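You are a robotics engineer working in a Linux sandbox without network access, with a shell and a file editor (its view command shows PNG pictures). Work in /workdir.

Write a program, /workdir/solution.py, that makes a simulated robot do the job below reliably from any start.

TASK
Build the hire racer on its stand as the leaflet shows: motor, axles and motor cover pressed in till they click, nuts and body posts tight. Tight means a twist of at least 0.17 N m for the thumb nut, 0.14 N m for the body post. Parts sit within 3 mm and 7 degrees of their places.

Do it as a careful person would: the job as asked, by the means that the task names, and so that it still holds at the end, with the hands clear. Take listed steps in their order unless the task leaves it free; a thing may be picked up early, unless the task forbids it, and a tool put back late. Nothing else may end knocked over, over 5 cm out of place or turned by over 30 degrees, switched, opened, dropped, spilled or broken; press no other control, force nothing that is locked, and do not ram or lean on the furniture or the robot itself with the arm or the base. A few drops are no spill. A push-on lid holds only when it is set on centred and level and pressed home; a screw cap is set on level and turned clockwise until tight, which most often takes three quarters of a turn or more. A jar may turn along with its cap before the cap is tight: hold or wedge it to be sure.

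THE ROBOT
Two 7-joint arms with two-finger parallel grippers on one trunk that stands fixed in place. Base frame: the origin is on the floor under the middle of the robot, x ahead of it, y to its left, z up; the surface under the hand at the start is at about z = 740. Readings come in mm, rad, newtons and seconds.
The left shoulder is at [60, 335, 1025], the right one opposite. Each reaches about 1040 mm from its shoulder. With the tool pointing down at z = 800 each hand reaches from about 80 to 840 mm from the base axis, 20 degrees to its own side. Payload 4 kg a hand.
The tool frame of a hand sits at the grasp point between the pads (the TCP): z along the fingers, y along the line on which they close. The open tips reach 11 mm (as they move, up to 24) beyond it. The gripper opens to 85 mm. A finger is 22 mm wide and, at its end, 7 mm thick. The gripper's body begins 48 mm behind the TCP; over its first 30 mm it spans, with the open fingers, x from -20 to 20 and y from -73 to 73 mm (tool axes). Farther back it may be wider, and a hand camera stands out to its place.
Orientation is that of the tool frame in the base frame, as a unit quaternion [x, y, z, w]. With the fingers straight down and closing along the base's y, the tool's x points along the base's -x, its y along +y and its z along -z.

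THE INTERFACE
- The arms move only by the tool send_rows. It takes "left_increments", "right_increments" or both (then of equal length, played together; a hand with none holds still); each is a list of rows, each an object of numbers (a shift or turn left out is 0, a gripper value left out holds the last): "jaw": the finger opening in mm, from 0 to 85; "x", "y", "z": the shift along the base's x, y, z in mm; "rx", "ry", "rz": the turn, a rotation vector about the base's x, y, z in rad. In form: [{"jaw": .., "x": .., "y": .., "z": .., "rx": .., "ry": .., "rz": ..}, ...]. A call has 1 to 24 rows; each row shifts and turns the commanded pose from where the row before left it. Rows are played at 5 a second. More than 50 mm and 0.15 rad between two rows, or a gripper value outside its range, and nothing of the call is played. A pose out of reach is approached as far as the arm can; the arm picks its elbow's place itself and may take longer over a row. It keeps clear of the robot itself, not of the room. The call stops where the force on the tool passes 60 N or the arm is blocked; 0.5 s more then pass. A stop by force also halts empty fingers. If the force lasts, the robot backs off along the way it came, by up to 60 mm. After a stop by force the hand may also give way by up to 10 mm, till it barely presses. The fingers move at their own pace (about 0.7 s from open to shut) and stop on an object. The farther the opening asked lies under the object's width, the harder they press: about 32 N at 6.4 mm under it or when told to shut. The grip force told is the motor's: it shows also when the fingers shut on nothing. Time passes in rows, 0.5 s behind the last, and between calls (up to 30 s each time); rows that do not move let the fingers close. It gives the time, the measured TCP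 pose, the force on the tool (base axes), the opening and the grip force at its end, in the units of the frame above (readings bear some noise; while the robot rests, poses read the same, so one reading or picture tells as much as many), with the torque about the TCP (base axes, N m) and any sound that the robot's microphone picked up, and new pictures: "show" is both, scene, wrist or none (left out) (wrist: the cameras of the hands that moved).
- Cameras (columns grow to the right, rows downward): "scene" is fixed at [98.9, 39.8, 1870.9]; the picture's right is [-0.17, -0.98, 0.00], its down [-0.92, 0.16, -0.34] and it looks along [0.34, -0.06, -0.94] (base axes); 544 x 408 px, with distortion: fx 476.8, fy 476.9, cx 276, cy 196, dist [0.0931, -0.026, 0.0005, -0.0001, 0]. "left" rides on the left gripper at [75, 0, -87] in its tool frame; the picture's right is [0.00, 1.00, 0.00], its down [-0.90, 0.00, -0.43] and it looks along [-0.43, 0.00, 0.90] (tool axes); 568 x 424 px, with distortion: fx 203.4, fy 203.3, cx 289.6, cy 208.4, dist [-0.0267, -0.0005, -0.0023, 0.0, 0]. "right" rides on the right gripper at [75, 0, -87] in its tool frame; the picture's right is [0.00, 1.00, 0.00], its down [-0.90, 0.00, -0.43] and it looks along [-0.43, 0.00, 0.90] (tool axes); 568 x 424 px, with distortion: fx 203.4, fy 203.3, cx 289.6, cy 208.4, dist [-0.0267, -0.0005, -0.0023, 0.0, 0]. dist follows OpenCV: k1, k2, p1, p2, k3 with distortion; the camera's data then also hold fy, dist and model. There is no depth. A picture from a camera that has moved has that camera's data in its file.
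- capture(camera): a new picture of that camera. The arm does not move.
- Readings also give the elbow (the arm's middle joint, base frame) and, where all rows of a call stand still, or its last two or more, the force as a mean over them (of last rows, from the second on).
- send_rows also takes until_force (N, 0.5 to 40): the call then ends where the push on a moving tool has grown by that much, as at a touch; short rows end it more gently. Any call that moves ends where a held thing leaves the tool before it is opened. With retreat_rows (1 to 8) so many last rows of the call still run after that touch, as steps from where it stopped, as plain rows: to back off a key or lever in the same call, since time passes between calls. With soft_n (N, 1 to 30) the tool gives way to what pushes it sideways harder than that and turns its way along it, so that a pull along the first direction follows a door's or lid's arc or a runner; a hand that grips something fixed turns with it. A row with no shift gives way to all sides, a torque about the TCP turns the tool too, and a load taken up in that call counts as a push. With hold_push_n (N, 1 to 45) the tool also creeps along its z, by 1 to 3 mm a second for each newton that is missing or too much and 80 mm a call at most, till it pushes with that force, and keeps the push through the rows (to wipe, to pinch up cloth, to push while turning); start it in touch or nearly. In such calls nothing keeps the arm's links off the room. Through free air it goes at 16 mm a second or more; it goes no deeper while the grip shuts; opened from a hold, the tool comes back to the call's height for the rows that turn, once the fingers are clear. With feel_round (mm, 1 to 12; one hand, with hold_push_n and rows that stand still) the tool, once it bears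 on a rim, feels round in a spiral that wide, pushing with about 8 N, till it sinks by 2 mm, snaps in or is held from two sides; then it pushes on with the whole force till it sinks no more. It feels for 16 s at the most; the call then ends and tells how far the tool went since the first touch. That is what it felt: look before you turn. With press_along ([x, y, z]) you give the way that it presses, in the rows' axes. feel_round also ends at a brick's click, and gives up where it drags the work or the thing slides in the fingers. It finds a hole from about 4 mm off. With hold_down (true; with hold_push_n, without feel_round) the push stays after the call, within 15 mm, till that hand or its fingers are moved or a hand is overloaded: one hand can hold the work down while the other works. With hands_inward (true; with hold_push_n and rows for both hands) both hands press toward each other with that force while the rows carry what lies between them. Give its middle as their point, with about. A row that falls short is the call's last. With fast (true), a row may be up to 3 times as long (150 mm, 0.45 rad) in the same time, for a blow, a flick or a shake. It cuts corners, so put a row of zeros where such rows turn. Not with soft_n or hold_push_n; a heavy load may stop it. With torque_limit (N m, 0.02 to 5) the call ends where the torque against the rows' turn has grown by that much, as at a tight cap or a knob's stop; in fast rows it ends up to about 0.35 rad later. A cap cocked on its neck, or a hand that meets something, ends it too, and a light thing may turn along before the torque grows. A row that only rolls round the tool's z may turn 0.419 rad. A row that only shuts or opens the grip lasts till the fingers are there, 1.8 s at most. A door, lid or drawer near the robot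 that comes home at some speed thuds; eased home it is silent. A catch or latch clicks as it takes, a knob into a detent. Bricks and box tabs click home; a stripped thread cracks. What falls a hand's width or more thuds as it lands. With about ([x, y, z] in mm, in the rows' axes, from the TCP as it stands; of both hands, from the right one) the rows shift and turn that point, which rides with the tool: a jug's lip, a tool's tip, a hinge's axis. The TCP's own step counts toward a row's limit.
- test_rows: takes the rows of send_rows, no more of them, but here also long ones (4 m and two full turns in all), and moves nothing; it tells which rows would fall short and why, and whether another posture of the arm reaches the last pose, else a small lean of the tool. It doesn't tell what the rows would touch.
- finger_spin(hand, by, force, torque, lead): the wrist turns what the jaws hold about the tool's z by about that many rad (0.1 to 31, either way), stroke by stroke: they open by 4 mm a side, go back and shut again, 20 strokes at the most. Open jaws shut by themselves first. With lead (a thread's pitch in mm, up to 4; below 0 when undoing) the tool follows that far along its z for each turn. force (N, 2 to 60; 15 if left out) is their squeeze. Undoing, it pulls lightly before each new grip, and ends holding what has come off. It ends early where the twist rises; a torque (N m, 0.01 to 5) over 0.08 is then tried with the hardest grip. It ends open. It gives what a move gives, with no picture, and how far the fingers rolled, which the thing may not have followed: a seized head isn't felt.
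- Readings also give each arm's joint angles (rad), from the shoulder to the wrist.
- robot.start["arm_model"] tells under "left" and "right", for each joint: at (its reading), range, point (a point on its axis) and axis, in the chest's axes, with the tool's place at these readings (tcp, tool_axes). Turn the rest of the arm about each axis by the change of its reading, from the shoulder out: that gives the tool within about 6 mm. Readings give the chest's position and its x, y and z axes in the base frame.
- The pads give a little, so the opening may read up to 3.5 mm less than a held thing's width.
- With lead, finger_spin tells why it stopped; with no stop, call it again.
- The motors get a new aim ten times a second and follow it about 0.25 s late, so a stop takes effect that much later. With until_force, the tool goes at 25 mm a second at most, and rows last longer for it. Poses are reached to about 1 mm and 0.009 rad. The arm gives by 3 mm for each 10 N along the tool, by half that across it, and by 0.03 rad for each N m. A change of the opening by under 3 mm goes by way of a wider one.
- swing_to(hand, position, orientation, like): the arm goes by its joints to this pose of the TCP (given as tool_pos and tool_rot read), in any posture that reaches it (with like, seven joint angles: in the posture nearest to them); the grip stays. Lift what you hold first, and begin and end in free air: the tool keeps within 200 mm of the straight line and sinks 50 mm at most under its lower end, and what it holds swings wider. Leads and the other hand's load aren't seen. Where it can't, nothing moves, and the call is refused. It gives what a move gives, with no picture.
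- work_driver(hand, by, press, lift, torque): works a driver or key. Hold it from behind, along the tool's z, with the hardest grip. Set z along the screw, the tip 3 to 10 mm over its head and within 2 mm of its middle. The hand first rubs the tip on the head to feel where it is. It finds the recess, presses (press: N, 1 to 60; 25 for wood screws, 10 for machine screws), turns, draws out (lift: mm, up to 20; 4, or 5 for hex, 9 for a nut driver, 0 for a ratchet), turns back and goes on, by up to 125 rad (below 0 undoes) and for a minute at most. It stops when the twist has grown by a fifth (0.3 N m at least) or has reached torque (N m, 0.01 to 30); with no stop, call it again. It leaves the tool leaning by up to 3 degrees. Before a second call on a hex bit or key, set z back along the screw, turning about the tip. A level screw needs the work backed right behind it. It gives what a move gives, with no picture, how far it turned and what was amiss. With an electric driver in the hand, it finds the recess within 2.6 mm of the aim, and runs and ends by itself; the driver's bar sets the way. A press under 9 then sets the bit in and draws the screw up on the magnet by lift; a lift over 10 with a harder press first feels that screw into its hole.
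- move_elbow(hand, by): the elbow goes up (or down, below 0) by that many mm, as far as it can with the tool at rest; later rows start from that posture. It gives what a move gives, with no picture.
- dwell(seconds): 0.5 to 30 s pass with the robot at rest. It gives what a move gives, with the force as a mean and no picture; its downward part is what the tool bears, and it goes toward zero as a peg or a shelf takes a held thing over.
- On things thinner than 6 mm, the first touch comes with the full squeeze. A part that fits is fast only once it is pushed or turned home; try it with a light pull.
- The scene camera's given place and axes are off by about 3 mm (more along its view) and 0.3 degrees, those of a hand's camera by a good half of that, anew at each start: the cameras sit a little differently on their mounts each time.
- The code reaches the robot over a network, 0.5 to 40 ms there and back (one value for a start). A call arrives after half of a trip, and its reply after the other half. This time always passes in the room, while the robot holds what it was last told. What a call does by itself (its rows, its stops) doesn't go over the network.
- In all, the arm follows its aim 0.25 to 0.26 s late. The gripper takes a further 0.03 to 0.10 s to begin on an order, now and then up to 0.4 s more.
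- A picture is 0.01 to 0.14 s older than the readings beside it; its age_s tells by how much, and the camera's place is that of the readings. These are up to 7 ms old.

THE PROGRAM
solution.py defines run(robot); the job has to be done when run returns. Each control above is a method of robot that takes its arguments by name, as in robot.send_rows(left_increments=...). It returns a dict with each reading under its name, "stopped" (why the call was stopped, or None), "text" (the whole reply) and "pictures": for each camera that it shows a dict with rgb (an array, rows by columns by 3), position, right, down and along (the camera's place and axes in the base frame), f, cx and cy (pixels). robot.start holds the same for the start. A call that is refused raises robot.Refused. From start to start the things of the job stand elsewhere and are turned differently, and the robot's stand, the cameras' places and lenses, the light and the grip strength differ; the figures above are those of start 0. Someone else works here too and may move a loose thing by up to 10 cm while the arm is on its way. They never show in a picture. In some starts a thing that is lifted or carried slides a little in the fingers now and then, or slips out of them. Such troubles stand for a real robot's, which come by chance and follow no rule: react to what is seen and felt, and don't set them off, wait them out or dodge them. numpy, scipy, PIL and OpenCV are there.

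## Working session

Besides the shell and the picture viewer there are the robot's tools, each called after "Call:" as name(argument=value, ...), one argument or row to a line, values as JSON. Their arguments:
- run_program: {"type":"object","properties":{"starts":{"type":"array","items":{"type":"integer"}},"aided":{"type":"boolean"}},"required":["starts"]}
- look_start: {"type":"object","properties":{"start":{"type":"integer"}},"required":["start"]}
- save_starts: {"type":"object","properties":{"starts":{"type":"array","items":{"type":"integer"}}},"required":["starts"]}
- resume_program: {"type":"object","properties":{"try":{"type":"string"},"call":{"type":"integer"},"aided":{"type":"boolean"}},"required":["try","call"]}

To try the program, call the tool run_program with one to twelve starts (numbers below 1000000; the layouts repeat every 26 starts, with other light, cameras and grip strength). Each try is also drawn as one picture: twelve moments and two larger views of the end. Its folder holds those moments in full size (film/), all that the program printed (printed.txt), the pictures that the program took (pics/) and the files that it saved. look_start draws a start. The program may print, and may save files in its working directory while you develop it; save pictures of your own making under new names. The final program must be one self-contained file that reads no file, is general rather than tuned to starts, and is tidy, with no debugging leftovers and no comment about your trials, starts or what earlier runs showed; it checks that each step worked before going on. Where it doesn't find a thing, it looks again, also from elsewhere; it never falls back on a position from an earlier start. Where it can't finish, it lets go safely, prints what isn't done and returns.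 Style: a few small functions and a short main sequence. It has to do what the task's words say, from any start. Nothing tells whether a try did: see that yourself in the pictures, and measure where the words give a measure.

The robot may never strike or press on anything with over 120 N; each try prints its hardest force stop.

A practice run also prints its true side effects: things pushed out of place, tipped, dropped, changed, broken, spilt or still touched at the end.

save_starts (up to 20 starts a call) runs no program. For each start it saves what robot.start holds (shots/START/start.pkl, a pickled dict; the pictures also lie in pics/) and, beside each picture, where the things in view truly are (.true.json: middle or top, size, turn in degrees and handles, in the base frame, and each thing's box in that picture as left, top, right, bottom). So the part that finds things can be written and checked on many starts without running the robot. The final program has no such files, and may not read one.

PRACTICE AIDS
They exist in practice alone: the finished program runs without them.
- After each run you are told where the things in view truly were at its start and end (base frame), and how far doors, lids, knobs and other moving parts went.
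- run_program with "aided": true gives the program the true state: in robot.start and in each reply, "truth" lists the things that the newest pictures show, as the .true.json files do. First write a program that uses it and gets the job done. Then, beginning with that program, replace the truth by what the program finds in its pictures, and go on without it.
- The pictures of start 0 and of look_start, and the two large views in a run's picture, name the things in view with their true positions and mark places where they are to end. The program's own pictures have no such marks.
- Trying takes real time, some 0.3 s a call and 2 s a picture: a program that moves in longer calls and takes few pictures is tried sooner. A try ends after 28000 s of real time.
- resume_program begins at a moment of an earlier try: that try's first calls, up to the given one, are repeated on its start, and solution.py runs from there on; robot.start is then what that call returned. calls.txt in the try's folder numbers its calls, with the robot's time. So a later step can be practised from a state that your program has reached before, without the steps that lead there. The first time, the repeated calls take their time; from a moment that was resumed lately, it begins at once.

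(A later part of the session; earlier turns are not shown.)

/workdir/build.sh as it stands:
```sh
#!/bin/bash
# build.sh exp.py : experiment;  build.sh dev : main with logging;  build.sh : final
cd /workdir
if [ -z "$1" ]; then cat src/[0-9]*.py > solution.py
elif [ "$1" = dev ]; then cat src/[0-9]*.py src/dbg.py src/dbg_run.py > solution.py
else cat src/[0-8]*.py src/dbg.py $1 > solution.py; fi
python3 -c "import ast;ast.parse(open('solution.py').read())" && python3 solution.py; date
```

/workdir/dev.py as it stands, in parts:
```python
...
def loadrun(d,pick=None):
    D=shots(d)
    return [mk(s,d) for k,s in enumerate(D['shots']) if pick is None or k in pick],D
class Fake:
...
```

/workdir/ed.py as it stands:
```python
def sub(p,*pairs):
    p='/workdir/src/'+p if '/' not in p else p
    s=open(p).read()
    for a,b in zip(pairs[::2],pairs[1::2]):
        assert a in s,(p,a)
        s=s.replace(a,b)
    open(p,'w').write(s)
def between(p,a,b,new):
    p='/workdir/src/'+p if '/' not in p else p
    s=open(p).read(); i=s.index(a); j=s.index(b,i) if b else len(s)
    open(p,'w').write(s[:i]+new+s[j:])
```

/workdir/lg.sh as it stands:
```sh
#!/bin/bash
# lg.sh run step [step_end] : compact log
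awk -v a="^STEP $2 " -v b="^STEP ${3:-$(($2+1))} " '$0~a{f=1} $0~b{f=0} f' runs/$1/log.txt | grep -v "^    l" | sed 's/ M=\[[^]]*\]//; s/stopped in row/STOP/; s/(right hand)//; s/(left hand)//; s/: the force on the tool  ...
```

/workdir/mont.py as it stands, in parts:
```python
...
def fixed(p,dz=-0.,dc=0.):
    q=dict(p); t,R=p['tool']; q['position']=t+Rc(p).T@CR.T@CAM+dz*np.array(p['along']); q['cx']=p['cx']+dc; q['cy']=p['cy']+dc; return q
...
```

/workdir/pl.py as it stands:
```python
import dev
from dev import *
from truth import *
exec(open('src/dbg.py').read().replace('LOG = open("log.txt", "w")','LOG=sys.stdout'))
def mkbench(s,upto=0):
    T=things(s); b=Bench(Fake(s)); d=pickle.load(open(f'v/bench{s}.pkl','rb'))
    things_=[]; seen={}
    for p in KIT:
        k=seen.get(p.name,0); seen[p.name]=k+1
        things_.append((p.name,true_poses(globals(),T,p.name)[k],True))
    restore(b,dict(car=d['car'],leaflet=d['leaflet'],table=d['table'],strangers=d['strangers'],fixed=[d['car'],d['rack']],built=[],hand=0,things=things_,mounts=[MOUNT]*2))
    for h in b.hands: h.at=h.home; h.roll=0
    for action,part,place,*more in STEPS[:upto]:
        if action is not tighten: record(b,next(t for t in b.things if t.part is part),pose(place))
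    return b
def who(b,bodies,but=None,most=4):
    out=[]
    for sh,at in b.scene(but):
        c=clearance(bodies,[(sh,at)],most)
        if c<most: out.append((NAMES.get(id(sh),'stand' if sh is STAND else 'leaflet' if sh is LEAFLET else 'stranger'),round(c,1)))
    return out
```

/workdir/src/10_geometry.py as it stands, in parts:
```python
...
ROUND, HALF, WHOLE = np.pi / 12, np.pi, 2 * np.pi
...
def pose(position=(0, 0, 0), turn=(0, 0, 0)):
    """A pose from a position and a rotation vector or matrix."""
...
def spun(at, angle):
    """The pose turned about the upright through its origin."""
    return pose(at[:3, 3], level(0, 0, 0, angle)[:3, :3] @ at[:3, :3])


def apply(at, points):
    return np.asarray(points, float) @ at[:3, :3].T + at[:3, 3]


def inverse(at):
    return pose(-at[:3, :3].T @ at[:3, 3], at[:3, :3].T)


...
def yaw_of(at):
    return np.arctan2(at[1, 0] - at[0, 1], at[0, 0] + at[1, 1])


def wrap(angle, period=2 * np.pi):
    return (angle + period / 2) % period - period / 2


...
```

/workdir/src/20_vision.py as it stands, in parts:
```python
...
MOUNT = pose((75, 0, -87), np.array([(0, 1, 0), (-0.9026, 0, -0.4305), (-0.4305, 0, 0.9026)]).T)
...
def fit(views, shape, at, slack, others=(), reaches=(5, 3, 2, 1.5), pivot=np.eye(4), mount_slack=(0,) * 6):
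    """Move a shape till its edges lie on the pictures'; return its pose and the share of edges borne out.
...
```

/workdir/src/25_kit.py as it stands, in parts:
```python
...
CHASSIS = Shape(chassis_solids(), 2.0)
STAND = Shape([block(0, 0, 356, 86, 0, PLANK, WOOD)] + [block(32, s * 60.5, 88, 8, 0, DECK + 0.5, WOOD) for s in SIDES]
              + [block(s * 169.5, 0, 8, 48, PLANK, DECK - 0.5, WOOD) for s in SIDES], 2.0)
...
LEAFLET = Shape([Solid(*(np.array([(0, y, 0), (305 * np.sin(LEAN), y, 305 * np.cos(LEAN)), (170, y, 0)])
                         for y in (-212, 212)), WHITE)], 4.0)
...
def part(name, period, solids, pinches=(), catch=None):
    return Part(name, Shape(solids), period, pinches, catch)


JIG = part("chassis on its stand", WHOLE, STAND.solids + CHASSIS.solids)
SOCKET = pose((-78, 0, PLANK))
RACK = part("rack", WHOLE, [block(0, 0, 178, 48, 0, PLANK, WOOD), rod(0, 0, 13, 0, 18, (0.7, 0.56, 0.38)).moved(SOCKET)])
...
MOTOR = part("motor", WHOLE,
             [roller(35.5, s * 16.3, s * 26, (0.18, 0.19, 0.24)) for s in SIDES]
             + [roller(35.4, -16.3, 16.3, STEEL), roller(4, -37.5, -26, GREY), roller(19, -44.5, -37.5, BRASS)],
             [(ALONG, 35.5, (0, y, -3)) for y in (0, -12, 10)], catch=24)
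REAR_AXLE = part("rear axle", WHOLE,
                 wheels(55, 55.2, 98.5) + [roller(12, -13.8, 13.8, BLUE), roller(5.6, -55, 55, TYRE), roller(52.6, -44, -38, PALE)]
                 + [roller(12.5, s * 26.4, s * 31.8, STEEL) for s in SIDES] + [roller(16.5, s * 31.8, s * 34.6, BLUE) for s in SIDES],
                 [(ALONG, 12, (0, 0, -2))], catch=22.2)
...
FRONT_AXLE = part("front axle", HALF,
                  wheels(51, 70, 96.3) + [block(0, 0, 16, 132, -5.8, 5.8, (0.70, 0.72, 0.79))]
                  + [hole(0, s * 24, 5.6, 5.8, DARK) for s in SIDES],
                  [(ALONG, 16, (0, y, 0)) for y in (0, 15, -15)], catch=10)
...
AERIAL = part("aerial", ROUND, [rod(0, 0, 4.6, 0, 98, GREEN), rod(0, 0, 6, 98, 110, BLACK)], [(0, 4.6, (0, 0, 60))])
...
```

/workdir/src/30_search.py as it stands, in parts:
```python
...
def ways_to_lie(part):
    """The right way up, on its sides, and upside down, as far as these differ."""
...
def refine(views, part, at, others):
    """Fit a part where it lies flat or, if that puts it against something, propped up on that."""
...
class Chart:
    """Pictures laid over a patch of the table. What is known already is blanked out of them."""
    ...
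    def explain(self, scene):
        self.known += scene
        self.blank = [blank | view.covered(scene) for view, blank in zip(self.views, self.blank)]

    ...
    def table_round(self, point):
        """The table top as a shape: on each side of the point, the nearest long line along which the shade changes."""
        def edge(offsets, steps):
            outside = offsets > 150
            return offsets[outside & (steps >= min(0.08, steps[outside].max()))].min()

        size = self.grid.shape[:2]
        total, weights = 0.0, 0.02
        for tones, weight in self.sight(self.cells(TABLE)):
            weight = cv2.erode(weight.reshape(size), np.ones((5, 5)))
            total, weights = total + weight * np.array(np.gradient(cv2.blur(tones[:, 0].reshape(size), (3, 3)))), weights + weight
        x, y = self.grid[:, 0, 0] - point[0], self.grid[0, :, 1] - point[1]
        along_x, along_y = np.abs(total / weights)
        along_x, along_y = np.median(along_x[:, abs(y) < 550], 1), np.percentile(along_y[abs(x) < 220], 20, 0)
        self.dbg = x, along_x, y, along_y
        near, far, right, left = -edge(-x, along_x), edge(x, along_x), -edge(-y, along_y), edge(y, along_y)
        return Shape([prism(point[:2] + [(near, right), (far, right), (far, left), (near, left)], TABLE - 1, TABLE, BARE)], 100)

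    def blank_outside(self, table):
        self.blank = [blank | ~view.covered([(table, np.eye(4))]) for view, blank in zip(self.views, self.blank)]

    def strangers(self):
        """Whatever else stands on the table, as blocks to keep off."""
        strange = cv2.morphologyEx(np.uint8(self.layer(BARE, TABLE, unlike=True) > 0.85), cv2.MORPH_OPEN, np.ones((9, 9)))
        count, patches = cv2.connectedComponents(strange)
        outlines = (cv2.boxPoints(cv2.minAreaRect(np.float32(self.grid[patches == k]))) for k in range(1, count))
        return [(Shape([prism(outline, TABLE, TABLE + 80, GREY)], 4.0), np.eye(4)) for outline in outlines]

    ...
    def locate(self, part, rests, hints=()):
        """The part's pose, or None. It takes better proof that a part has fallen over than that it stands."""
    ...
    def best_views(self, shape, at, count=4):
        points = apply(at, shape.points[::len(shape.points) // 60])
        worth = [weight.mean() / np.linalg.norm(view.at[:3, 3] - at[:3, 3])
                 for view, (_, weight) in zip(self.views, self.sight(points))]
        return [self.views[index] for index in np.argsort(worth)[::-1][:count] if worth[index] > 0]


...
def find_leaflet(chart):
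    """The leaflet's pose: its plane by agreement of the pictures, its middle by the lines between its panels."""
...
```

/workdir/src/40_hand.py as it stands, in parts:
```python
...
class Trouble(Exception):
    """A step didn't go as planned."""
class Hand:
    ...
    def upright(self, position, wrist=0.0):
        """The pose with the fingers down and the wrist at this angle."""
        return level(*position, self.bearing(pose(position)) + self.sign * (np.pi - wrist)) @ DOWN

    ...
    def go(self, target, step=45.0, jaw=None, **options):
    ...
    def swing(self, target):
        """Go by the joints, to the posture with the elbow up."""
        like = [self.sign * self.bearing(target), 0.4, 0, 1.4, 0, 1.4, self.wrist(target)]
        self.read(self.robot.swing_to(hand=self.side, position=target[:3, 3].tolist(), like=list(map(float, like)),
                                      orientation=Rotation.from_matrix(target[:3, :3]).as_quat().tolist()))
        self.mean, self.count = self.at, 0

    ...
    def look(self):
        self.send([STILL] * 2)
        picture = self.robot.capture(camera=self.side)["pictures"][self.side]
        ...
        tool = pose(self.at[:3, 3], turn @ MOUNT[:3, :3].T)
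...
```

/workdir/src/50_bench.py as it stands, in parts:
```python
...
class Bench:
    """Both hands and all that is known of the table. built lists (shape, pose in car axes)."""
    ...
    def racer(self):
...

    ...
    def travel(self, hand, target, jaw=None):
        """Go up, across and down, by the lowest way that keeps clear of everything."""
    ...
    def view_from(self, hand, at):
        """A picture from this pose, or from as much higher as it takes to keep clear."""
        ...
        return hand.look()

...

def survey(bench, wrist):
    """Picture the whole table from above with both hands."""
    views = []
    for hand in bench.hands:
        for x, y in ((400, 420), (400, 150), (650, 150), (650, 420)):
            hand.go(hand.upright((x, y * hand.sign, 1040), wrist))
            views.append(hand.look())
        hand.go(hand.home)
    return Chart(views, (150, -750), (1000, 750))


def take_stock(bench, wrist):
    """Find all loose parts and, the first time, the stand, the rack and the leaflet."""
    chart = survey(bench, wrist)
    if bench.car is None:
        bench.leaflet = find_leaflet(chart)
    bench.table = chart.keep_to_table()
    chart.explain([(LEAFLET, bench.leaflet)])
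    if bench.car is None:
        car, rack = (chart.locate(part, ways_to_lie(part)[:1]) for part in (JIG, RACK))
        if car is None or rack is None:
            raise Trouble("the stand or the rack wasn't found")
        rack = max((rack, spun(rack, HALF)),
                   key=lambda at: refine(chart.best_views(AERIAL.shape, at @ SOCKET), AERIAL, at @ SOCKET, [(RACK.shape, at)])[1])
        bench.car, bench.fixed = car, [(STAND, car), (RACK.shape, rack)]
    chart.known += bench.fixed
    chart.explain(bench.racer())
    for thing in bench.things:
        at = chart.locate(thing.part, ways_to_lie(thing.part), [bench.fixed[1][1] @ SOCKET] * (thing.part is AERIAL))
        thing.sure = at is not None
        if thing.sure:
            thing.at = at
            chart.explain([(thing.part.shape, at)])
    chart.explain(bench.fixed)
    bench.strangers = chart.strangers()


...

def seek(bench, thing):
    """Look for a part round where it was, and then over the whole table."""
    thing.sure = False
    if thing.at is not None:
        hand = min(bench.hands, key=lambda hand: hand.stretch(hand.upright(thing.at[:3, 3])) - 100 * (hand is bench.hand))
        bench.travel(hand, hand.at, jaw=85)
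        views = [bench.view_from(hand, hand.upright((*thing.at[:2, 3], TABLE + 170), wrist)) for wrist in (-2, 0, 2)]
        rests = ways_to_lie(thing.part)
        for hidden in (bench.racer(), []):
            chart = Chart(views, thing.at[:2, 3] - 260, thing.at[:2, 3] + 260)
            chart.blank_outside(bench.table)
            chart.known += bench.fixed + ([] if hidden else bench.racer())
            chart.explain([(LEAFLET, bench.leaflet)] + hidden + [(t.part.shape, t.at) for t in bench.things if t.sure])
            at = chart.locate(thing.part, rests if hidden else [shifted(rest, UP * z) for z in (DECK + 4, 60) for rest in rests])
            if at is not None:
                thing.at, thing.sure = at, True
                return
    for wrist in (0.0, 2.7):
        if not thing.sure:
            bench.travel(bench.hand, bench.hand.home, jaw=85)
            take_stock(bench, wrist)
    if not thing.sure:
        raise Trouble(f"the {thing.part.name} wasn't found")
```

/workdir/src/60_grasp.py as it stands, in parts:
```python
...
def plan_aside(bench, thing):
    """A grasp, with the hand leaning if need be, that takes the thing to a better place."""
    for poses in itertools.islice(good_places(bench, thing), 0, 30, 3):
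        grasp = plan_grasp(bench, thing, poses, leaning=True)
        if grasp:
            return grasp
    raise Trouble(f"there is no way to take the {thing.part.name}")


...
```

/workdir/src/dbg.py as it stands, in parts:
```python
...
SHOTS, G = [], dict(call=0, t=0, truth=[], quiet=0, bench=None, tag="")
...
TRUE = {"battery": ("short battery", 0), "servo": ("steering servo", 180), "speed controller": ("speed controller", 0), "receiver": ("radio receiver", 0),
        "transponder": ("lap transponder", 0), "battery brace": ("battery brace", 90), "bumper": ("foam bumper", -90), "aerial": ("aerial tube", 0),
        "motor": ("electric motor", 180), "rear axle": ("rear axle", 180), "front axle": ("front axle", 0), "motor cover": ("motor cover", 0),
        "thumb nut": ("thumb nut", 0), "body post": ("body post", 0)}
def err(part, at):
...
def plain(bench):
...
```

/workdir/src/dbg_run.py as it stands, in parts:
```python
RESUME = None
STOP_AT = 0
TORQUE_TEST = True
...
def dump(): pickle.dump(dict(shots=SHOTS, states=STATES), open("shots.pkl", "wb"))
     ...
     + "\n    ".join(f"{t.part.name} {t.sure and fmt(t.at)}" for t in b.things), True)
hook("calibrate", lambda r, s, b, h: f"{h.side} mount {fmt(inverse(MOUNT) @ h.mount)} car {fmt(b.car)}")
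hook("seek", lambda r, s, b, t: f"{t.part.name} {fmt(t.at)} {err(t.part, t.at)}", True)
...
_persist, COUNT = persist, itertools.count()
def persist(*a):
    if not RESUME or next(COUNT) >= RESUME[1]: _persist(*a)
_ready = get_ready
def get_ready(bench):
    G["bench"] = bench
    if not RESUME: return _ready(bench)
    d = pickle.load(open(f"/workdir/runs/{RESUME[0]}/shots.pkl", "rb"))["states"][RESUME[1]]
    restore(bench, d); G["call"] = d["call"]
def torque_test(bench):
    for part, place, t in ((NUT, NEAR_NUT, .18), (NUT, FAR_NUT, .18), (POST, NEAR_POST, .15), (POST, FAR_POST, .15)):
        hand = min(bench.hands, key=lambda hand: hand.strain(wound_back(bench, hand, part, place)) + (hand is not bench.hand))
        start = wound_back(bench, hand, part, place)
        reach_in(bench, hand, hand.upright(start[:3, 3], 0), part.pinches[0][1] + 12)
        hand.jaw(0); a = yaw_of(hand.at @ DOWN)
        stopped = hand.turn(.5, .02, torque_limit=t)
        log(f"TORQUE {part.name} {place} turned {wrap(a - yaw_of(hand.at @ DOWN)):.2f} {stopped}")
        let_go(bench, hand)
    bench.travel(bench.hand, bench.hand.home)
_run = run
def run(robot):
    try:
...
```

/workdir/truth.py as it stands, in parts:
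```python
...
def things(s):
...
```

```bash
cd /workdir; python3 - <<'E'
from ed import *
sub('src/30_search.py','        self.dbg = x, along_x, y, along_y\n','','min(0.08, steps','min(0.05, steps')
between('src/50_bench.py','def survey(bench, wrist):','def seek(bench, thing):','''def survey(hand, wrist):
    """Picture the hand's half of the table from above."""
    views = []
    for x, y in ((400, 420), (400, 150), (650, 150), (650, 420)):
        hand.go(hand.upright((x, y * hand.sign, 1040), wrist))
        views.append(hand.look())
    hand.go(hand.home)
    return views


def find_fixtures(bench, views):
    """Find the leaflet, the stand with the chassis, the table, and the rack with the aerial in it."""
    chart = Chart(views, (120, -780), (1150, 780))
    bench.leaflet = find_leaflet(chart)
    chart.explain([(LEAFLET, bench.leaflet)])
    car = chart.locate(JIG, ways_to_lie(JIG)[:1])
    if car is None:
        raise Trouble("the stand wasn't found")
    bench.table = chart.table_round(car[:3, 3])
    chart.blank_outside(bench.table)
    chart.explain([(JIG.shape, car)])
    rack = chart.locate(RACK, ways_to_lie(RACK)[:1])
    if rack is None:
        raise Trouble("the rack wasn't found")
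    rack = max((rack, spun(rack, HALF)),
               key=lambda at: refine(chart.best_views(AERIAL.shape, at @ SOCKET), AERIAL, at @ SOCKET, [(RACK.shape, at)])[1])
    bench.car, bench.fixed, bench.strangers = car, [(STAND, car), (RACK.shape, rack)], [(AERIAL.shape, rack @ SOCKET)]


def take_stock(bench, views):
    """Find all loose parts, and whatever else stands on the table."""
    chart = Chart(views, bench.table.low[:2], bench.table.high[:2])
    chart.blank_outside(bench.table)
    chart.known += bench.fixed
    chart.explain([(LEAFLET, bench.leaflet)] + bench.racer())
    for thing in bench.things:
        at = chart.locate(thing.part, ways_to_lie(thing.part), [bench.fixed[1][1] @ SOCKET] * (thing.part is AERIAL))
        thing.sure = at is not None
        if thing.sure:
            thing.at = at
            chart.explain([(thing.part.shape, at)])
    chart.explain(bench.fixed)
    bench.strangers = chart.strangers()


def calibrate(bench, hand, earlier):
    """Find how the camera sits on the hand, and the chassis with it, from four sides; correct its earlier views."""
    along = np.sign((hand.shoulder - bench.car[:3, 3]) @ bench.car[:3, 0])
    views = [bench.view_from(hand, hand.upright(apply(bench.car, (along * x, 0, 125)), wrist) @ pose((-35, 0, 0)))
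             for x, wrist in ((110, 2.3), (20, 0.8), (100, -0.8), (20, -2.3))]
    for reaches in ((5, 3, 2, 1.5), (1.5, 1.5)):
        car, share = fit(views, CHASSIS, bench.car, (5, 5, 0, 0, 0, 0.05), bench.fixed, reaches,
                         mount_slack=(2, 2, 2, 0.005, 0.005, 0.005))
        if share < 0.3:
            raise Trouble("the chassis doesn't show as expected")
        bench.car, hand.mount = car, inverse(views[0].tool) @ views[0].at
    for view in earlier:
        view.at = view.tool @ hand.mount
    return earlier + views


''')
sub('src/50_bench.py','''            take_stock(bench, wrist)
''','''            take_stock(bench, [view for hand in bench.hands for view in survey(hand, wrist)])
''')
between('src/90_main.py','def get_ready(bench):','def persist(','''def get_ready(bench):
    """Look over the table, from other sides again if need be, and set up both cameras."""
    for hand in bench.hands:
        hand.swing(hand.upright((400, 420 * hand.sign, 1040), 2.7))
    for wrist in (2.7, 0.0, -2.7):
        try:
            left, right = (survey(hand, wrist) for hand in bench.hands)
            find_fixtures(bench, left + right)
            return take_stock(bench, calibrate(bench, bench.hands[1], right) + calibrate(bench, bench.hands[0], left))
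        except Trouble as trouble:
            print(f"{trouble}; looking again")
            if bench.car is not None:
                bench.travel(bench.hand, bench.hand.home)
    raise Trouble("the work wasn't found")


''')
sub('src/dbg_run.py','lambda r, s, b, h: f"{h.side} mount','lambda r, s, b, h, e: f"{h.side} mount', 'STOP_AT = 0','STOP_AT = None')
E
cat > t8.py <<'E'
# offline: fixtures + take_stock on survey (+calibration) views of a run
from pl import *
import dev
_ref=dev.refine; SH={}
def ref(views,part,at,others):
    r=_ref(views,part,at,others); SH[r[0].tobytes()]=r[1]; return r
dev.refine=ref
N=int(os.environ.get('N',16))
for run in sys.argv[1:]:
    s=int(run.split('start')[1])%26; t0=time.time()
    V,D=loadrun(run,range(16)); d=D['states'][0] if D.get('states') else None
    for v in V: v.at=v.tool@MOUNT
    b=Bench(Fake(s)); find_fixtures(b,V[:8]); t1=time.time()
    if d:
        b.car=d['car']
        for v in V: v.at=v.tool@d['mounts'][v.side=='right']
    take_stock(b,V[:N]); G['truth']=things(s); OUT=[]
    for t in b.things:
        if not t.sure: OUT.append('MISSING '+t.part.name); continue
        T=[x for x in G['truth'] if x['name']==TRUE[t.part.name][0]]
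        c=apply(t.at,t.part.shape.middle); x=min(T,key=lambda x:np.linalg.norm(c-x['centre']))
        tilt=np.degrees(np.arccos(min(1,t.at[2,2]))); yaw=np.degrees(wrap(yaw_of(t.at)-np.radians(x['yaw']+TRUE[t.part.name][1]),t.part.period)) if t.part.period>1 else 0
        if np.linalg.norm(c-x['centre'])>(3 if d else 5) or tilt>3 or abs(yaw)>4 or (x['tilt']>3 and t.part not in (MOTOR,REAR_AXLE,FRONT_AXLE)): OUT.append(f"[{t.part.name} {err(t.part,t.at)} mytilt {tilt:.0f}]")
    print(s,round(t1-t0),round(time.time()-t1),' '.join(f"{100*SH[t.at.tobytes()]:.0f}" for t in b.things if t.sure),len(b.strangers),*OUT,flush=True)
    pickle.dump(plain(b),open(f'v/state{s}.pkl','wb'))
E
export OMP_NUM_THREADS=1; (python3 t8.py runs/017_start{38,39,40,41,42,43} > /tmp/a.txt 2>&1 &) ; timeout 570 python3 t8.py runs/017_start{44,45,46,47,48,49} > /tmp/b.txt 2>&1; cat /tmp/a.txt /tmp/b.txt
```

```text
12 13 32 80 72 88 95 85 83 85 75 79 90 67 93 89 86 81 98 1
13 13 29 63 70 81 98 79 76 80 82 87 63 84 88 95 76 84 93 1 [thumb nut err=[0.2 -0.4 -0.8] yaw 0.0 truetilt 19 mytilt 18]
14 11 24 71 67 77 90 80 82 75 89 62 79 64 81 79 91 67 95 0 [body post err=[-0.8 -1.0 -1.2] yaw 0.0 truetilt 87 mytilt 90]
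15 18 35 78 63 59 92 74 79 78 80 57 89 93 87 91 74 88 96 1
16 19 30 77 72 69 98 85 90 87 74 74 73 76 85 61 86 76 97 2 [thumb nut err=[2.3 -0.2 -2.0] yaw 0.0 truetilt 20 mytilt 0]
17 19 24 77 65 86 100 87 84 82 98 87 70 70 96 71 87 89 100 2 [thumb nut err=[0.1 -0.8 -0.4] yaw 0.0 truetilt 0 mytilt 5]
18 11 32 83 71 74 100 89 83 77 81 75 66 88 93 93 91 83 97 2
19 19 26 74 66 65 99 86 86 72 67 57 84 78 93 90 92 80 96 2
20 10 22 70 64 65 96 83 78 71 90 80 79 63 86 72 78 77 94 1
21 12 26 81 70 73 91 83 80 82 86 68 67 91 90 90 79 77 97 1
22 14 31 73 62 82 95 85 78 81 79 88 72 79 86 86 79 79 87 2
23 17 48 78 74 49 92 86 82 77 91 75 91 81 91 84 82 81 96 1 [transponder err=[-0.4 -1.0 0.1] yaw -4.9 truetilt 0 mytilt 0]
```

```bash
cd /workdir; python3 - <<'E'
from ed import *
sub('src/60_grasp.py','''    raise Trouble(f"there is no way to take the {thing.part.name}")''','''    seek(bench, thing)
    raise Trouble(f"there is no way to take the {thing.part.name}")''')
E
./build.sh dev
```

```text
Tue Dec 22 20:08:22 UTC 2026
```

Call:
run_program(
  starts=[65,66,69,76],
  aided=true,
)

```text
start 65: the program ran to its end; ended at 1945 s after 1099 calls; force stops 0; side effects: none; picture: runs/018_start65/film.png
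truly, at the start (base frame, mm): short battery middle [525.0, 304.0, 752.0], turned -15.0 degrees; steering servo middle [705.0, 255.0, 756.0], turned -12.0 degrees; speed controller middle [607.0, 215.0, 750.0], turned -50.0 degrees; radio receiver middle [579.0, 135.0, 748.0], turned 86.0 degrees; lap transponder middle [618.0, 313.0, 747.0], turned -149.0 degrees; battery brace middle [401.0, 179.0, 747.0], turned 67.0 degrees; foam bumper middle [355.0, 430.0, 750.0], turned -105.0 degrees; aerial tube middle [559.0, -243.0, 803.0], turned -90.0 degrees; electric motor middle [307.0, -284.0, 758.0], turned -80.0 degrees; rear axle middle [411.0, -379.0, 768.0], turned -87.0 degrees; front axle middle [318.0, -129.0, 766.0], turned -12.0 degrees; motor cover middle [427.0, -255.0, 748.0], turned -81.0 degrees; thumb nut middle [676.0, -257.0, 747.0], turned 119.0 degrees; thumb nut middle [478.0, -185.0, 749.0], turned -123.0 degrees; body post middle [599.0, -352.0, 771.0], turned -145.0 degrees; body post middle [422.0, -486.0, 771.0], turned -116.0 degrees
truly, at the end (base frame, mm): short battery middle [470.0, -51.0, 785.0], turned -90.0 degrees; steering servo middle [470.0, 72.0, 789.0], turned -90.0 degrees; speed controller middle [441.0, 15.0, 783.0], turned -90.0 degrees; radio receiver middle [501.0, 15.0, 781.0], turned 90.0 degrees; lap transponder middle [427.0, 62.0, 780.0], turned 90.0 degrees; battery brace middle [471.0, -50.0, 805.0], turned 0.0 degrees; foam bumper middle [470.0, 150.0, 783.0], turned -180.0 degrees; aerial tube middle [511.0, 61.0, 828.0], turned -58.0 degrees; electric motor middle [479.0, -110.0, 792.0], turned -90.0 degrees; rear axle middle [470.0, -147.0, 794.0], turned -90.0 degrees; front axle middle [469.0, 108.0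, 792.0], turned -90.0 degrees; motor cover middle [470.0, -127.0, 820.0], turned -90.0 degrees; thumb nut middle [530.0, -50.0, 809.0], turned -36.0 degrees; thumb nut middle [411.0, -51.0, 809.0], turned 70.0 degrees; body post middle [439.0, 147.0, 824.0], turned 0.0 degrees; body post middle [499.0, 148.0, 824.0], turned 131.0 degrees
the speed controller won't go in; trying again
the servo slipped from the fingers; trying again
the body post slipped from the fingers; trying again
the aerial won't go in; trying again
there is no way to take the aerial; trying again
there is no way to take the aerial; trying again
there is no way to take the aerial; trying again
there is no way to take the aerial; trying again
there is no way to take the aerial; trying again
the aerial can't be fitted; not done: aerial

start 66: the program ran to its end; ended at 1238 s after 798 calls; force stops 0; side effects: none; picture: runs/018_start66/film.png
truly, at the start (base frame, mm): short battery middle [566.0, 172.0, 752.0], turned 127.0 degrees; steering servo middle [496.0, 269.0, 756.0], turned -121.0 degrees; speed controller middle [675.0, 123.0, 750.0], turned -121.0 degrees; radio receiver middle [470.0, 108.0, 748.0], turned -53.0 degrees; lap transponder middle [524.0, -216.0, 747.0], turned 27.0 degrees; battery brace middle [472.0, 5.0, 747.0], turned -139.0 degrees; foam bumper middle [747.0, 242.0, 750.0], turned -140.0 degrees; aerial tube middle [709.0, -343.0, 803.0], turned -90.0 degrees; electric motor middle [498.0, -381.0, 758.0], turned -112.0 degrees; rear axle middle [529.0, -497.0, 768.0], turned -81.0 degrees; front axle middle [462.0, -195.0, 766.0], turned 0.0 degrees; motor cover middle [604.0, -380.0, 748.0], turned -132.0 degrees; thumb nut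 middle [794.0, -409.0, 747.0], turned 26.0 degrees; thumb nut middle [784.0, -257.0, 747.0], turned -82.0 degrees; body post middle [519.0, -291.0, 771.0], turned 79.0 degrees; body post middle [643.0, -396.0, 751.0], turned -76.0 degrees
truly, at the end (base frame, mm): short battery middle [619.0, -151.0, 785.0], turned 89.0 degrees; steering servo middle [620.0, -29.0, 789.0], turned -91.0 degrees; speed controller middle [590.0, -84.0, 783.0], turned -91.0 degrees; radio receiver middle [651.0, -85.0, 781.0], turned -91.0 degrees; lap transponder middle [577.0, -38.0, 780.0], turned 89.0 degrees; battery brace middle [620.0, -151.0, 805.0], turned 179.0 degrees; foam bumper middle [621.0, 50.0, 783.0], turned 179.0 degrees; aerial tube middle [709.0, -343.0, 803.0], turned -90.0 degrees; electric motor middle [627.0, -210.0, 792.0], turned -90.0 degrees; rear axle middle [618.0, -247.0, 794.0], turned -90.0 degrees; front axle middle [621.0, 8.0, 792.0], turned 90.0 degrees; motor cover middle [618.0, -227.0, 820.0], turned -90.0 degrees; thumb nut middle [679.0, -151.0, 809.0], turned -88.0 degrees; thumb nut middle [560.0, -150.0, 809.0], turned 174.0 degrees; body post middle [529.0, -146.0, 771.0], turned 132.0 degrees; body post middle [651.0, -391.0, 771.0], turned -19.0 degrees
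the motor won't go in; trying again
the body post slipped from the fingers; trying again
the right hand didn't get through: out of reach; trying again
the right hand didn't get through: out of reach; trying again
the right hand didn't get through: out of reach; trying again
the right hand didn't get through: out of reach; trying again
the right hand didn't get through: out of reach; trying again
the right hand didn't get through: out of reach; trying again
the body post can't be fitted; not done: body post, aerial

start 69: the program ran to its end; ended at 576 s after 441 calls; force stops 1, the hardest at 60 N; side effects: none; picture: runs/018_start69/film.png
truly, at the start (base frame, mm): short battery middle [379.0, 577.0, 752.0], turned 108.0 degrees; steering servo middle [625.0, 307.0, 756.0], turned -127.0 degrees; speed controller middle [551.0, 326.0, 750.0], turned -124.0 degrees; radio receiver middle [450.0, 413.0, 748.0], turned 109.0 degrees; lap transponder middle [568.0, 228.0, 747.0], turned 1.0 degrees; battery brace middle [328.0, 461.0, 747.0], turned -2.0 degrees; foam bumper middle [693.0, 422.0, 750.0], turned -68.0 degrees; aerial tube middle [620.0, -69.0, 803.0], turned -105.0 degrees; electric motor middle [299.0, -146.0, 758.0], turned -89.0 degrees; rear axle middle [398.0, -262.0, 768.0], turned -93.0 degrees; front axle middle [332.0, 28.0, 766.0], turned -1.0 degrees; motor cover middle [394.0, -357.0, 748.0], turned 165.0 degrees; thumb nut middle [714.0, -288.0, 747.0], turned -54.0 degrees; thumb nut middle [431.0, -49.0, 756.0], turned -147.0 degrees; body post middle [497.0, -142.0, 771.0], turned -58.0 degrees; body post middle [449.0, -134.0, 771.0], turned -130.0 degrees
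truly, at the end (base frame, mm): short battery middle [469.0, 50.0, 785.0], turned 90.0 degrees; steering servo middle [625.0, 307.0, 756.0], turned -127.0 degrees; speed controller middle [551.0, 326.0, 750.0], turned -124.0 degrees; radio receiver middle [450.0, 413.0, 748.0], turned 109.0 degrees; lap transponder middle [568.0, 228.0, 747.0], turned 1.0 degrees; battery brace middle [328.0, 461.0, 747.0], turned -2.0 degrees; aerial tube middle [620.0, -69.0, 803.0], turned -105.0 degrees; electric motor middle [477.0, -10.0, 792.0], turned -90.0 degrees; rear axle middle [402.0, -248.0, 768.0], turned -91.0 degrees; front axle middle [332.0, 28.0, 766.0], turned -1.0 degrees; motor cover middle [394.0, -357.0, 748.0], turned 165.0 degrees; thumb nut middle [714.0, -288.0, 747.0], turned -54.0 degrees; thumb nut middle [400.0, -179.0, 747.0], turned -146.0 degrees; body post middle [497.0, -142.0, 771.0], turned -58.0 degrees; body post middle [449.0, -134.0, 771.0], turned -130.0 degrees
the rear axle won't go in; trying again
the rear axle won't go in; trying again
the rear axle won't go in; trying again
the rear axle won't go in; trying again
the rear axle has shifted in the fingers; trying again
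the rear axle won't go in; trying again
the rear axle can't be fitted; not done: rear axle, motor cover, receiver, speed controller, transponder, servo, battery brace, thumb nut, front axle, bumper, body post, aerial

start 76: the program ran to its end; ended at 2009 s after 1229 calls; force stops 1, the hardest at 60 N; side effects: none; picture: runs/018_start76/film.png
truly, at the start (base frame, mm): short battery middle [792.0, 335.0, 752.0], turned -3.0 degrees; steering servo middle [624.0, 542.0, 756.0], turned -4.0 degrees; speed controller middle [497.0, 513.0, 750.0], turned -17.0 degrees; radio receiver middle [547.0, 284.0, 748.0], turned -16.0 degrees; lap transponder middle [474.0, 318.0, 747.0], turned 142.0 degrees; battery brace middle [656.0, 138.0, 747.0], turned -95.0 degrees; foam bumper middle [615.0, 376.0, 750.0], turned -2.0 degrees; aerial tube middle [740.0, -177.0, 803.0], turned -92.0 degrees; electric motor middle [459.0, -202.0, 758.0], turned -94.0 degrees; rear axle middle [500.0, -331.0, 768.0], turned -90.0 degrees; front axle middle [445.0, -11.0, 766.0], turned 5.0 degrees; motor cover middle [640.0, -190.0, 748.0], turned 116.0 degrees; thumb nut middle [692.0, -36.0, 747.0], turned -145.0 degrees; thumb nut middle [648.0, -394.0, 747.0], turned -173.0 degrees; body post middle [464.0, -262.0, 771.0], turned -58.0 degrees; body post middle [399.0, -396.0, 771.0], turned 73.0 degrees
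truly, at the end (base frame, mm): short battery middle [570.0, 0.0, 785.0], turned 90.0 degrees; steering servo middle [570.0, 122.0, 789.0], turned -90.0 degrees; speed controller middle [541.0, 66.0, 783.0], turned -90.0 degrees; radio receiver middle [601.0, 66.0, 781.0], turned 90.0 degrees; lap transponder middle [527.0, 112.0, 780.0], turned 90.0 degrees; battery brace middle [571.0, 0.0, 805.0], turned -180.0 degrees; foam bumper middle [570.0, 201.0, 783.0], turned 180.0 degrees; aerial tube middle [611.0, 111.0, 828.0], turned -60.0 degrees; electric motor middle [579.0, -60.0, 792.0], turned -90.0 degrees; rear axle middle [570.0, -97.0, 794.0], turned -90.0 degrees; front axle middle [569.0, 158.0, 792.0], turned -90.0 degrees; motor cover middle [570.0, -77.0, 820.0], turned 90.0 degrees; thumb nut middle [510.0, 0.0, 809.0], turned 93.0 degrees; thumb nut middle [629.0, 0.0, 809.0], turned 84.0 degrees; body post middle [599.0, 198.0, 824.0], turned -165.0 degrees; body post middle [539.0, 198.0, 824.0], turned 13.0 degrees
the motor won't go in; trying again
the rear axle won't go in; trying again
the rear axle won't go in; trying again
the rear axle won't go in; trying again
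the receiver won't go in; trying again
the aerial doesn't sit right; trying again
there is no way to take the aerial; trying again
there is no way to take the aerial; trying again
there is no way to take the aerial; trying again
there is no way to take the aerial; trying again
there is no way to take the aerial; trying again
the aerial can't be fitted; not done: aerial
```

```bash
cd /workdir; for s in 65 66 69 76; do echo == $s; grep -E "^(STEP|TROUBLE|END|TORQUE|CRASH)" runs/018_start$s/log.txt | awk '/^STEP/{printf "%s:%s ", $2, $(NF-4); next} {print "\n" $0}' | cut -c1-260 | grep -v '^$' | uniq; done
```

```text
== 65
0:t=92 1:t=144 2:t=180 3:t=264 4:t=314 5:t=350 
TROUBLE t=415 call 319: the speed controller won't go in
6:t=466 7:t=498 
TROUBLE t=546 call 437: the servo slipped from the fingers
8:t=606 9:t=646 10:t=728 11:t=816 12:t=894 13:t=1021 14:t=1092 15:t=1136 16:t=1189 
TROUBLE t=1215 call 795: the body post slipped from the fingers
17:t=1285 18:t=1375 19:t=1471 20:t=1567 
TROUBLE t=1633 call 1017: the aerial won't go in
TROUBLE t=1726 call 1040: there is no way to take the aerial
TROUBLE t=1777 call 1053: there is no way to take the aerial
TROUBLE t=1834 call 1068: there is no way to take the aerial
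TROUBLE t=1884 call 1081: there is no way to take the aerial
TROUBLE t=1936 call 1095: there is no way to take the aerial
TROUBLE t=1939 call 1097: the aerial can't be fitted
END t=1945 call 1099 cpu 944
== 66
0:t=95 1:t=155 
TROUBLE t=217 call 148: the motor won't go in
2:t=263 
TROUBLE t=317 call 230: the body post slipped from the fingers
3:t=355 4:t=415 5:t=443 6:t=480 7:t=526 8:t=558 9:t=593 10:t=701 11:t=816 12:t=898 13:t=976 14:t=1067 15:t=1099 16:t=1135 
TROUBLE t=1160 call 743: the right hand didn't get through: out of reach
TROUBLE t=1173 call 754: the right hand didn't get through: out of reach
TROUBLE t=1187 call 764: the right hand didn't get through: out of reach
TROUBLE t=1202 call 774: the right hand didn't get through: out of reach
TROUBLE t=1216 call 784: the right hand didn't get through: out of reach
TROUBLE t=1231 call 794: the right hand didn't get through: out of reach
TROUBLE t=1232 call 796: the body post can't be fitted
END t=1238 call 798 cpu 70
== 69
0:t=92 1:t=159 2:t=226 
TROUBLE t=286 call 202: the rear axle won't go in
TROUBLE t=334 call 243: the rear axle won't go in
TROUBLE t=377 call 281: the rear axle won't go in
TROUBLE t=448 call 337: the rear axle won't go in
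TROUBLE t=491 call 374: the rear axle has shifted in the fingers
TROUBLE t=498 call 379: the rear axle has shifted in the fingers
TROUBLE t=559 call 429: the rear axle won't go in
TROUBLE t=559 call 429: the rear axle can't be fitted
END t=576 call 441 cpu 82
== 76
0:t=92 1:t=175 
TROUBLE t=256 call 176: the motor won't go in
2:t=300 
TROUBLE t=373 call 266: the rear axle won't go in
TROUBLE t=430 call 314: the rear axle won't go in
TROUBLE t=499 call 368: the rear axle won't go in
3:t=569 4:t=598 
TROUBLE t=669 call 510: the receiver won't go in
5:t=711 6:t=745 7:t=781 8:t=812 9:t=845 10:t=936 11:t=1019 12:t=1102 13:t=1176 14:t=1227 15:t=1257 16:t=1330 17:t=1436 18:t=1487 19:t=1587 20:t=1641 
TROUBLE t=1693 call 1121: the aerial doesn't sit right
TROUBLE t=1797 call 1174: there is no way to take the aerial
TROUBLE t=1848 call 1187: there is no way to take the aerial
TROUBLE t=1899 call 1200: there is no way to take the aerial
TROUBLE t=1949 call 1213: there is no way to take the aerial
TROUBLE t=2001 call 1226: there is no way to take the aerial
TROUBLE t=2004 call 1228: the aerial can't be fitted
END t=2009 call 1229 cpu 935
```

```bash
cd /workdir; ./lg.sh 018_start69 2 | sed -n 1,75p | cut -c1-170
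```

```text
STEP 2 press_in rear axle t=226 call 153 cpu 48
154 t=228 l 6r [-74.1 -247.4 -20.8 -0.06] [28.0] -> [334.0 -279.4 849.1 176.8 0.5] F=[0.3 -0.8 -0.1] w=28.3 g=0.0 
155 t=229 l 1r [2.9 1.0 1.1 -0.0] -> [337.0 -277.7 850.2 176.3 0.3] F=[0.4 -0.1 0.6] w=28.3 g=0.0 
156 t=230 l 2r [0 0 0.0 0] -> [336.7 -277.8 850.4 176.3 0.3] F=[0.2 0.9 -0.5] w=28.3 g=0.0 
158 t=231 l 2r [52.2 36.6 5.0 0.0] -> [391.0 -240.9 856.3 176.2 0.3] F=[-0.8 0.2 0.4] w=28.3 g=0.1 
159 t=232 l 2r [0 0 0.0 0] -> [391.0 -240.6 855.6 176.3 0.3] F=[0.2 0.2 -0.4] w=28.3 g=0.0 
fit: rear axle share 0.09 moved [0.3 1.1 0.0 0.0 0.0 2.3]
fit: rear axle share 0.06 moved [0.8 1.1 0.0 0.0 0.0 -1.0]
fit: rear axle share 0.07 moved [1.3 -1.3 -2.7 6.1 -2.7 0.2]
fit: rear axle share 0.06 moved [0.2 -0.4 -4.0 0.2 2.0 -1.6]
fit: rear axle share 0.05 moved [-0.5 -1.7 0.6 4.6 0.1 -1.5]
fit: rear axle share 0.04 moved [0.9 1.1 0.4 -1.1 1.3 2.0]
fit: rear axle share 0.06 moved [-0.7 -0.9 0.0 0.0 0.0 -0.9]
fit: rear axle share 0.05 moved [-0.7 -0.8 0.0 0.0 0.0 -1.0]
fit: rear axle share 0.06 moved [-0.8 -1.0 -1.2 0.8 1.1 -1.6]
fit: rear axle share 0.06 moved [-0.2 -0.4 -3.8 2.5 2.0 -1.9]
fit: rear axle share 0.06 moved [0.7 1.4 2.9 -4.2 -1.8 -0.7]
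fit: rear axle share 0.05 moved [0.2 0.7 6.2 -2.3 -0.9 1.9]
161 t=238 l 17r [-21.0 720.9 143.7 0.5] -> [369.3 479.2 1005.1 -154.9 0.2] F=[-0.1 -0.3 0.3] w=28.3 g=0.0 
162 t=238 l 1r [0.7 0.8 -5.1 -0.0] -> [370.0 480.7 998.7 -154.9 0.2] F=[-0.6 -0.3 -0.7] w=28.3 g=0.0 
163 t=239 r 1r [0.0 0.0 0.0 0.0] [85.0] -> [368.7 -479.0 1000.4 155.4 0.5] F=[0.2 0.3 -0.1] w=85.4 g=0.0 
164 t=242 r 11r [29.2 217.0 -90.3 -1.36] -> [399.2 -261.9 909.1 77.7 0.4] F=[0.7 -0.1 -0.3] w=85.4 g=0.2 
165 t=243 r 2r [0 0 0.0 0] -> [398.8 -262.6 909.0 77.8 0.3] F=[0.0 0.1 0.1] w=85.4 g=0.1 
167 t=246 r 15r [-1.2 -0.1 0.9 2.0] -> [396.8 -261.9 912.0 -167.7 0.6] F=[-0.2 -0.4 -1.1] w=85.4 g=0.0 
168 t=247 r 2r [0 0 0.0 0] -> [396.8 -262.0 911.9 -168.1 0.6] F=[-1.2 -0.1 -0.2] w=85.4 g=0.1 
170 t=251 r 15r [1.2 -0.1 -2.0 2.0] -> [397.7 -262.1 909.7 -53.3 0.3] F=[-1.3 -0.2 -0.1] w=85.4 g=0.1 
171 t=252 r 2r [0 0 0.0 0] -> [397.9 -262.1 909.9 -53.3 0.3] F=[-0.4 -0.4 -0.3] w=85.4 g=0.1 
seek: rear axle [339.3 -255.8 767.7 0.0 0.0 86.8] err=[0.3 0.2 -0.3] yaw -0.2 truetilt 7
confirm: False rear axle [339.3 -255.8 767.7 0.0 0.0 86.8] err=[0.3 0.2 -0.3] yaw -0.2 truetilt 7
173 t=258 r 17r [-119.4 -10.3 -59.5 -2.27] [28.0] -> [279.4 -273.4 851.4 176.6 0.2] F=[-0.4 1.0 1.0] w=27.8 g=0.0 
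174 t=259 r 2r [0 0 0.0 0] -> [279.5 -273.4 851.4 176.6 0.2] F=[-0.2 0.7 0.5] w=27.8 g=0.0 
176 t=260 r 2r [51.1 38.1 3.8 0.0] -> [330.4 -236.6 856.7 177.0 0.6] F=[0.6 -1.2 1.1] w=27.8 g=0.0 
177 t=261 r 2r [0 0 0.0 0] -> [330.2 -236.7 856.6 177.0 0.5] F=[-0.2 0.2 -0.2] w=27.8 g=0.1 
fit: rear axle share 0.67 moved [-0.1 0.2 0.0 0.0 0.0 -0.2]
fit: rear axle share 0.00 moved [0.2 0.0 0.0 0.0 0.0 -1.7]
fit: rear axle share 0.60 moved [0.1 -0.2 0.0 0.0 0.0 -0.2]
fit: rear axle share 0.00 moved [-0.1 -0.5 0.0 0.0 0.0 -2.0]
confirm: True rear axle [339.2 -255.9 767.7 0.0 0.0 86.6] err=[0.2 0.1 -0.3] yaw -0.4 truetilt 7
GRASP right tool [339.2 -255.9 785.2 176.6 0.0] wrist -0.3 w 12 open 28 end [469.7 -47.7 794.0 0.0 0.0 90.0]
179 t=262 r 2r [8.8 -19.3 -41.5 -0.01] [28.0] -> [340.2 -252.9 815.4 176.6 0.3] F=[0.7 0.0 -0.6] w=27.8 g=0.1 
180 t=263 r 1r [-1.0 -3.0 -0.2 0.0] -> [338.3 -256.1 815.5 176.4 0.4] F=[0.7 0.3 0.5] w=27.8 g=0.0 
181 t=265 r 7r [0.4 0.1 -30.2 0.0] {uf: 5} -> [337.5 -256.4 782.2 176.4 0.3] F=[0.5 -0.5 0.7] w=27.8 g=0.2 
182 t=266 r 1r [1.7 0.5 3.0 0.0] -> [339.7 -255.9 784.6 176.4 0.2] F=[-0.2 -0.3 0.4] w=27.8 g=0.1 
183 t=267 r 1r [0 0 0 0] [0.0] -> [339.7 -255.9 784.6 176.4 0.3] F=[-0.1 0.5 0.4] w=12.9 g=32.7 
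184 t=268 r 2r [0 0 0.0 0] -> [339.7 -255.9 784.6 176.4 0.3] F=[-0.1 0.2 0.0] w=12.9 g=32.8 
186 t=269 r 6r [0.3 0.0 29.7 -0.0] {uf: 10} -> [339.9 -258.3 815.8 176.4 0.6] F=[-0.8 -0.4 -1.6] w=12.9 g=32.9 
pick_up: width 12.9 marks 361
187 t=270 r 2r [0.0 0.0 68.9 0.0] -> [341.3 -255.7 882.3 176.4 0.6] F=[-0.7 0.3 -0.8] w=12.9 g=32.8 
188 t=272 r 6r [128.9 208.0 2.3 0.06] -> [468.8 -45.8 887.0 -179.9 0.3] F=[-0.3 0.5 -0.5] w=12.9 g=32.6 
189 t=273 r 1r [1.4 -1.9 -31.1 -0.0] -> [471.5 -47.7 856.2 -179.9 0.3] F=[0.2 -0.5 -1.2] w=12.9 g=32.8 
190 t=274 r 2r [0 0 0.0 0] -> [471.3 -47.8 856.5 -179.9 0.3] F=[0.6 -0.9 -1.5] w=12.9 g=32.8 
fit: seen share 0.80 moved [-0.0 0.0 -0.0 0.0 0.0 -0.1]
follow_slide: moved [0.0 0.0 0.0 0.0 0.0 0.0] err=[-0.2 0.1 -0.4] yaw 0.2 truetilt 7
fit: chassis share 0.58 moved [0.1 0.0 0.0 0.0 0.0 0.2]
follow_car: [469.5 99.4 740.0 0.0 0.0 90.2]
192 t=275 r 2r [-0.3 0.1 -13.1 0.0] -> [470.8 -48.5 842.9 -179.9 0.2] F=[-0.3 -1.0 -0.9] w=12.9 g=32.5 
193 t=276 r 1r [-0.1 0.3 -4.0 0.0] -> [471.1 -48.1 839.3 -179.9 0.3] F=[0.6 -0.5 -1.3] w=12.9 g=32.3 
194 t=277 r 21r [-0.2 0.2 -31.1 0.0] {uf: 3} -> [470.8 -48.3 832.9 -179.9 0.3] F=[0.0 0.7 -0.4] w=12.9 g=32.8 STOP 6 
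height_over: 22.0
195 t=279 r 6r [0 0 0.0 0] {push: 20} -> [471.9 -47.3 820.8 -179.8 0.4] F=[-2.0 1.2 11.1] w=12.9 g=32.6 
196 t=281 r 6r [0 0 0.0 0] {push: 35} -> [472.7 -47.4 818.7 -179.8 0.7] F=[-6.0 -3.2 31.8] w=12.9 g=33.2 
height_over: 7.8
197 t=283 r 8r [0.0 0.0 37.2 0.0] -> [471.4 -50.1 838.1 -179.7 0.1] F=[0.9 0.0 -0.7] w=12.9 g=33.1 
198 t=284 r 2r [0.0 0.0 46.6 0.0] -> [471.7 -50.8 884.9 -179.7 0.3] F=[-0.3 0.0 -1.4] w=12.9 g=33.1 
199 t=285 r 1r [-1.0 2.8 -0.2 -0.0] -> [470.2 -47.6 884.9 -179.7 0.3] F=[-0.2 -0.1 -1.4] w=12.9 g=33.1 
200 t=286 r 1r [0.1 -0.0 -28.8 -0.0] -> [470.7 -46.8 855.5 -179.7 0.2] F=[0.4 0.2 -0.9] w=12.9 g=33.0 
201 t=286 r 2r [0 0 0.0 0] -> [470.5 -47.0 856.1 -179.7 0.2] F=[-0.3 0.2 -1.1] w=12.9 g=32.7 
fit: seen share 0.15 moved [0.1 -0.0 -0.0 0.0 0.0 0.0]
fit: seen share 0.17 moved [0.2 2.5 -2.1 1.4 0.0 0.0]
fit: seen share 0.11 moved [0.2 -0.3 -0.1 -0.2 0.0 0.0]
fit: seen share 0.20 moved [0.1 0.2 -2.0 -0.0 0.0 0.2]
fit: seen share 0.11 moved [0.0 -0.5 -1.7 -0.7 -0.0 0.1]
fit: seen share 0.72 moved [-0.1 1.1 2.2 3.9 -0.0 -0.3]
fit: seen share 0.13 moved [-0.0 0.5 -2.0 -1.1 0.0 -0.0]
fit: seen share 0.14 moved [0.2 0.8 1.0 2.4 0.0 -0.0]
```

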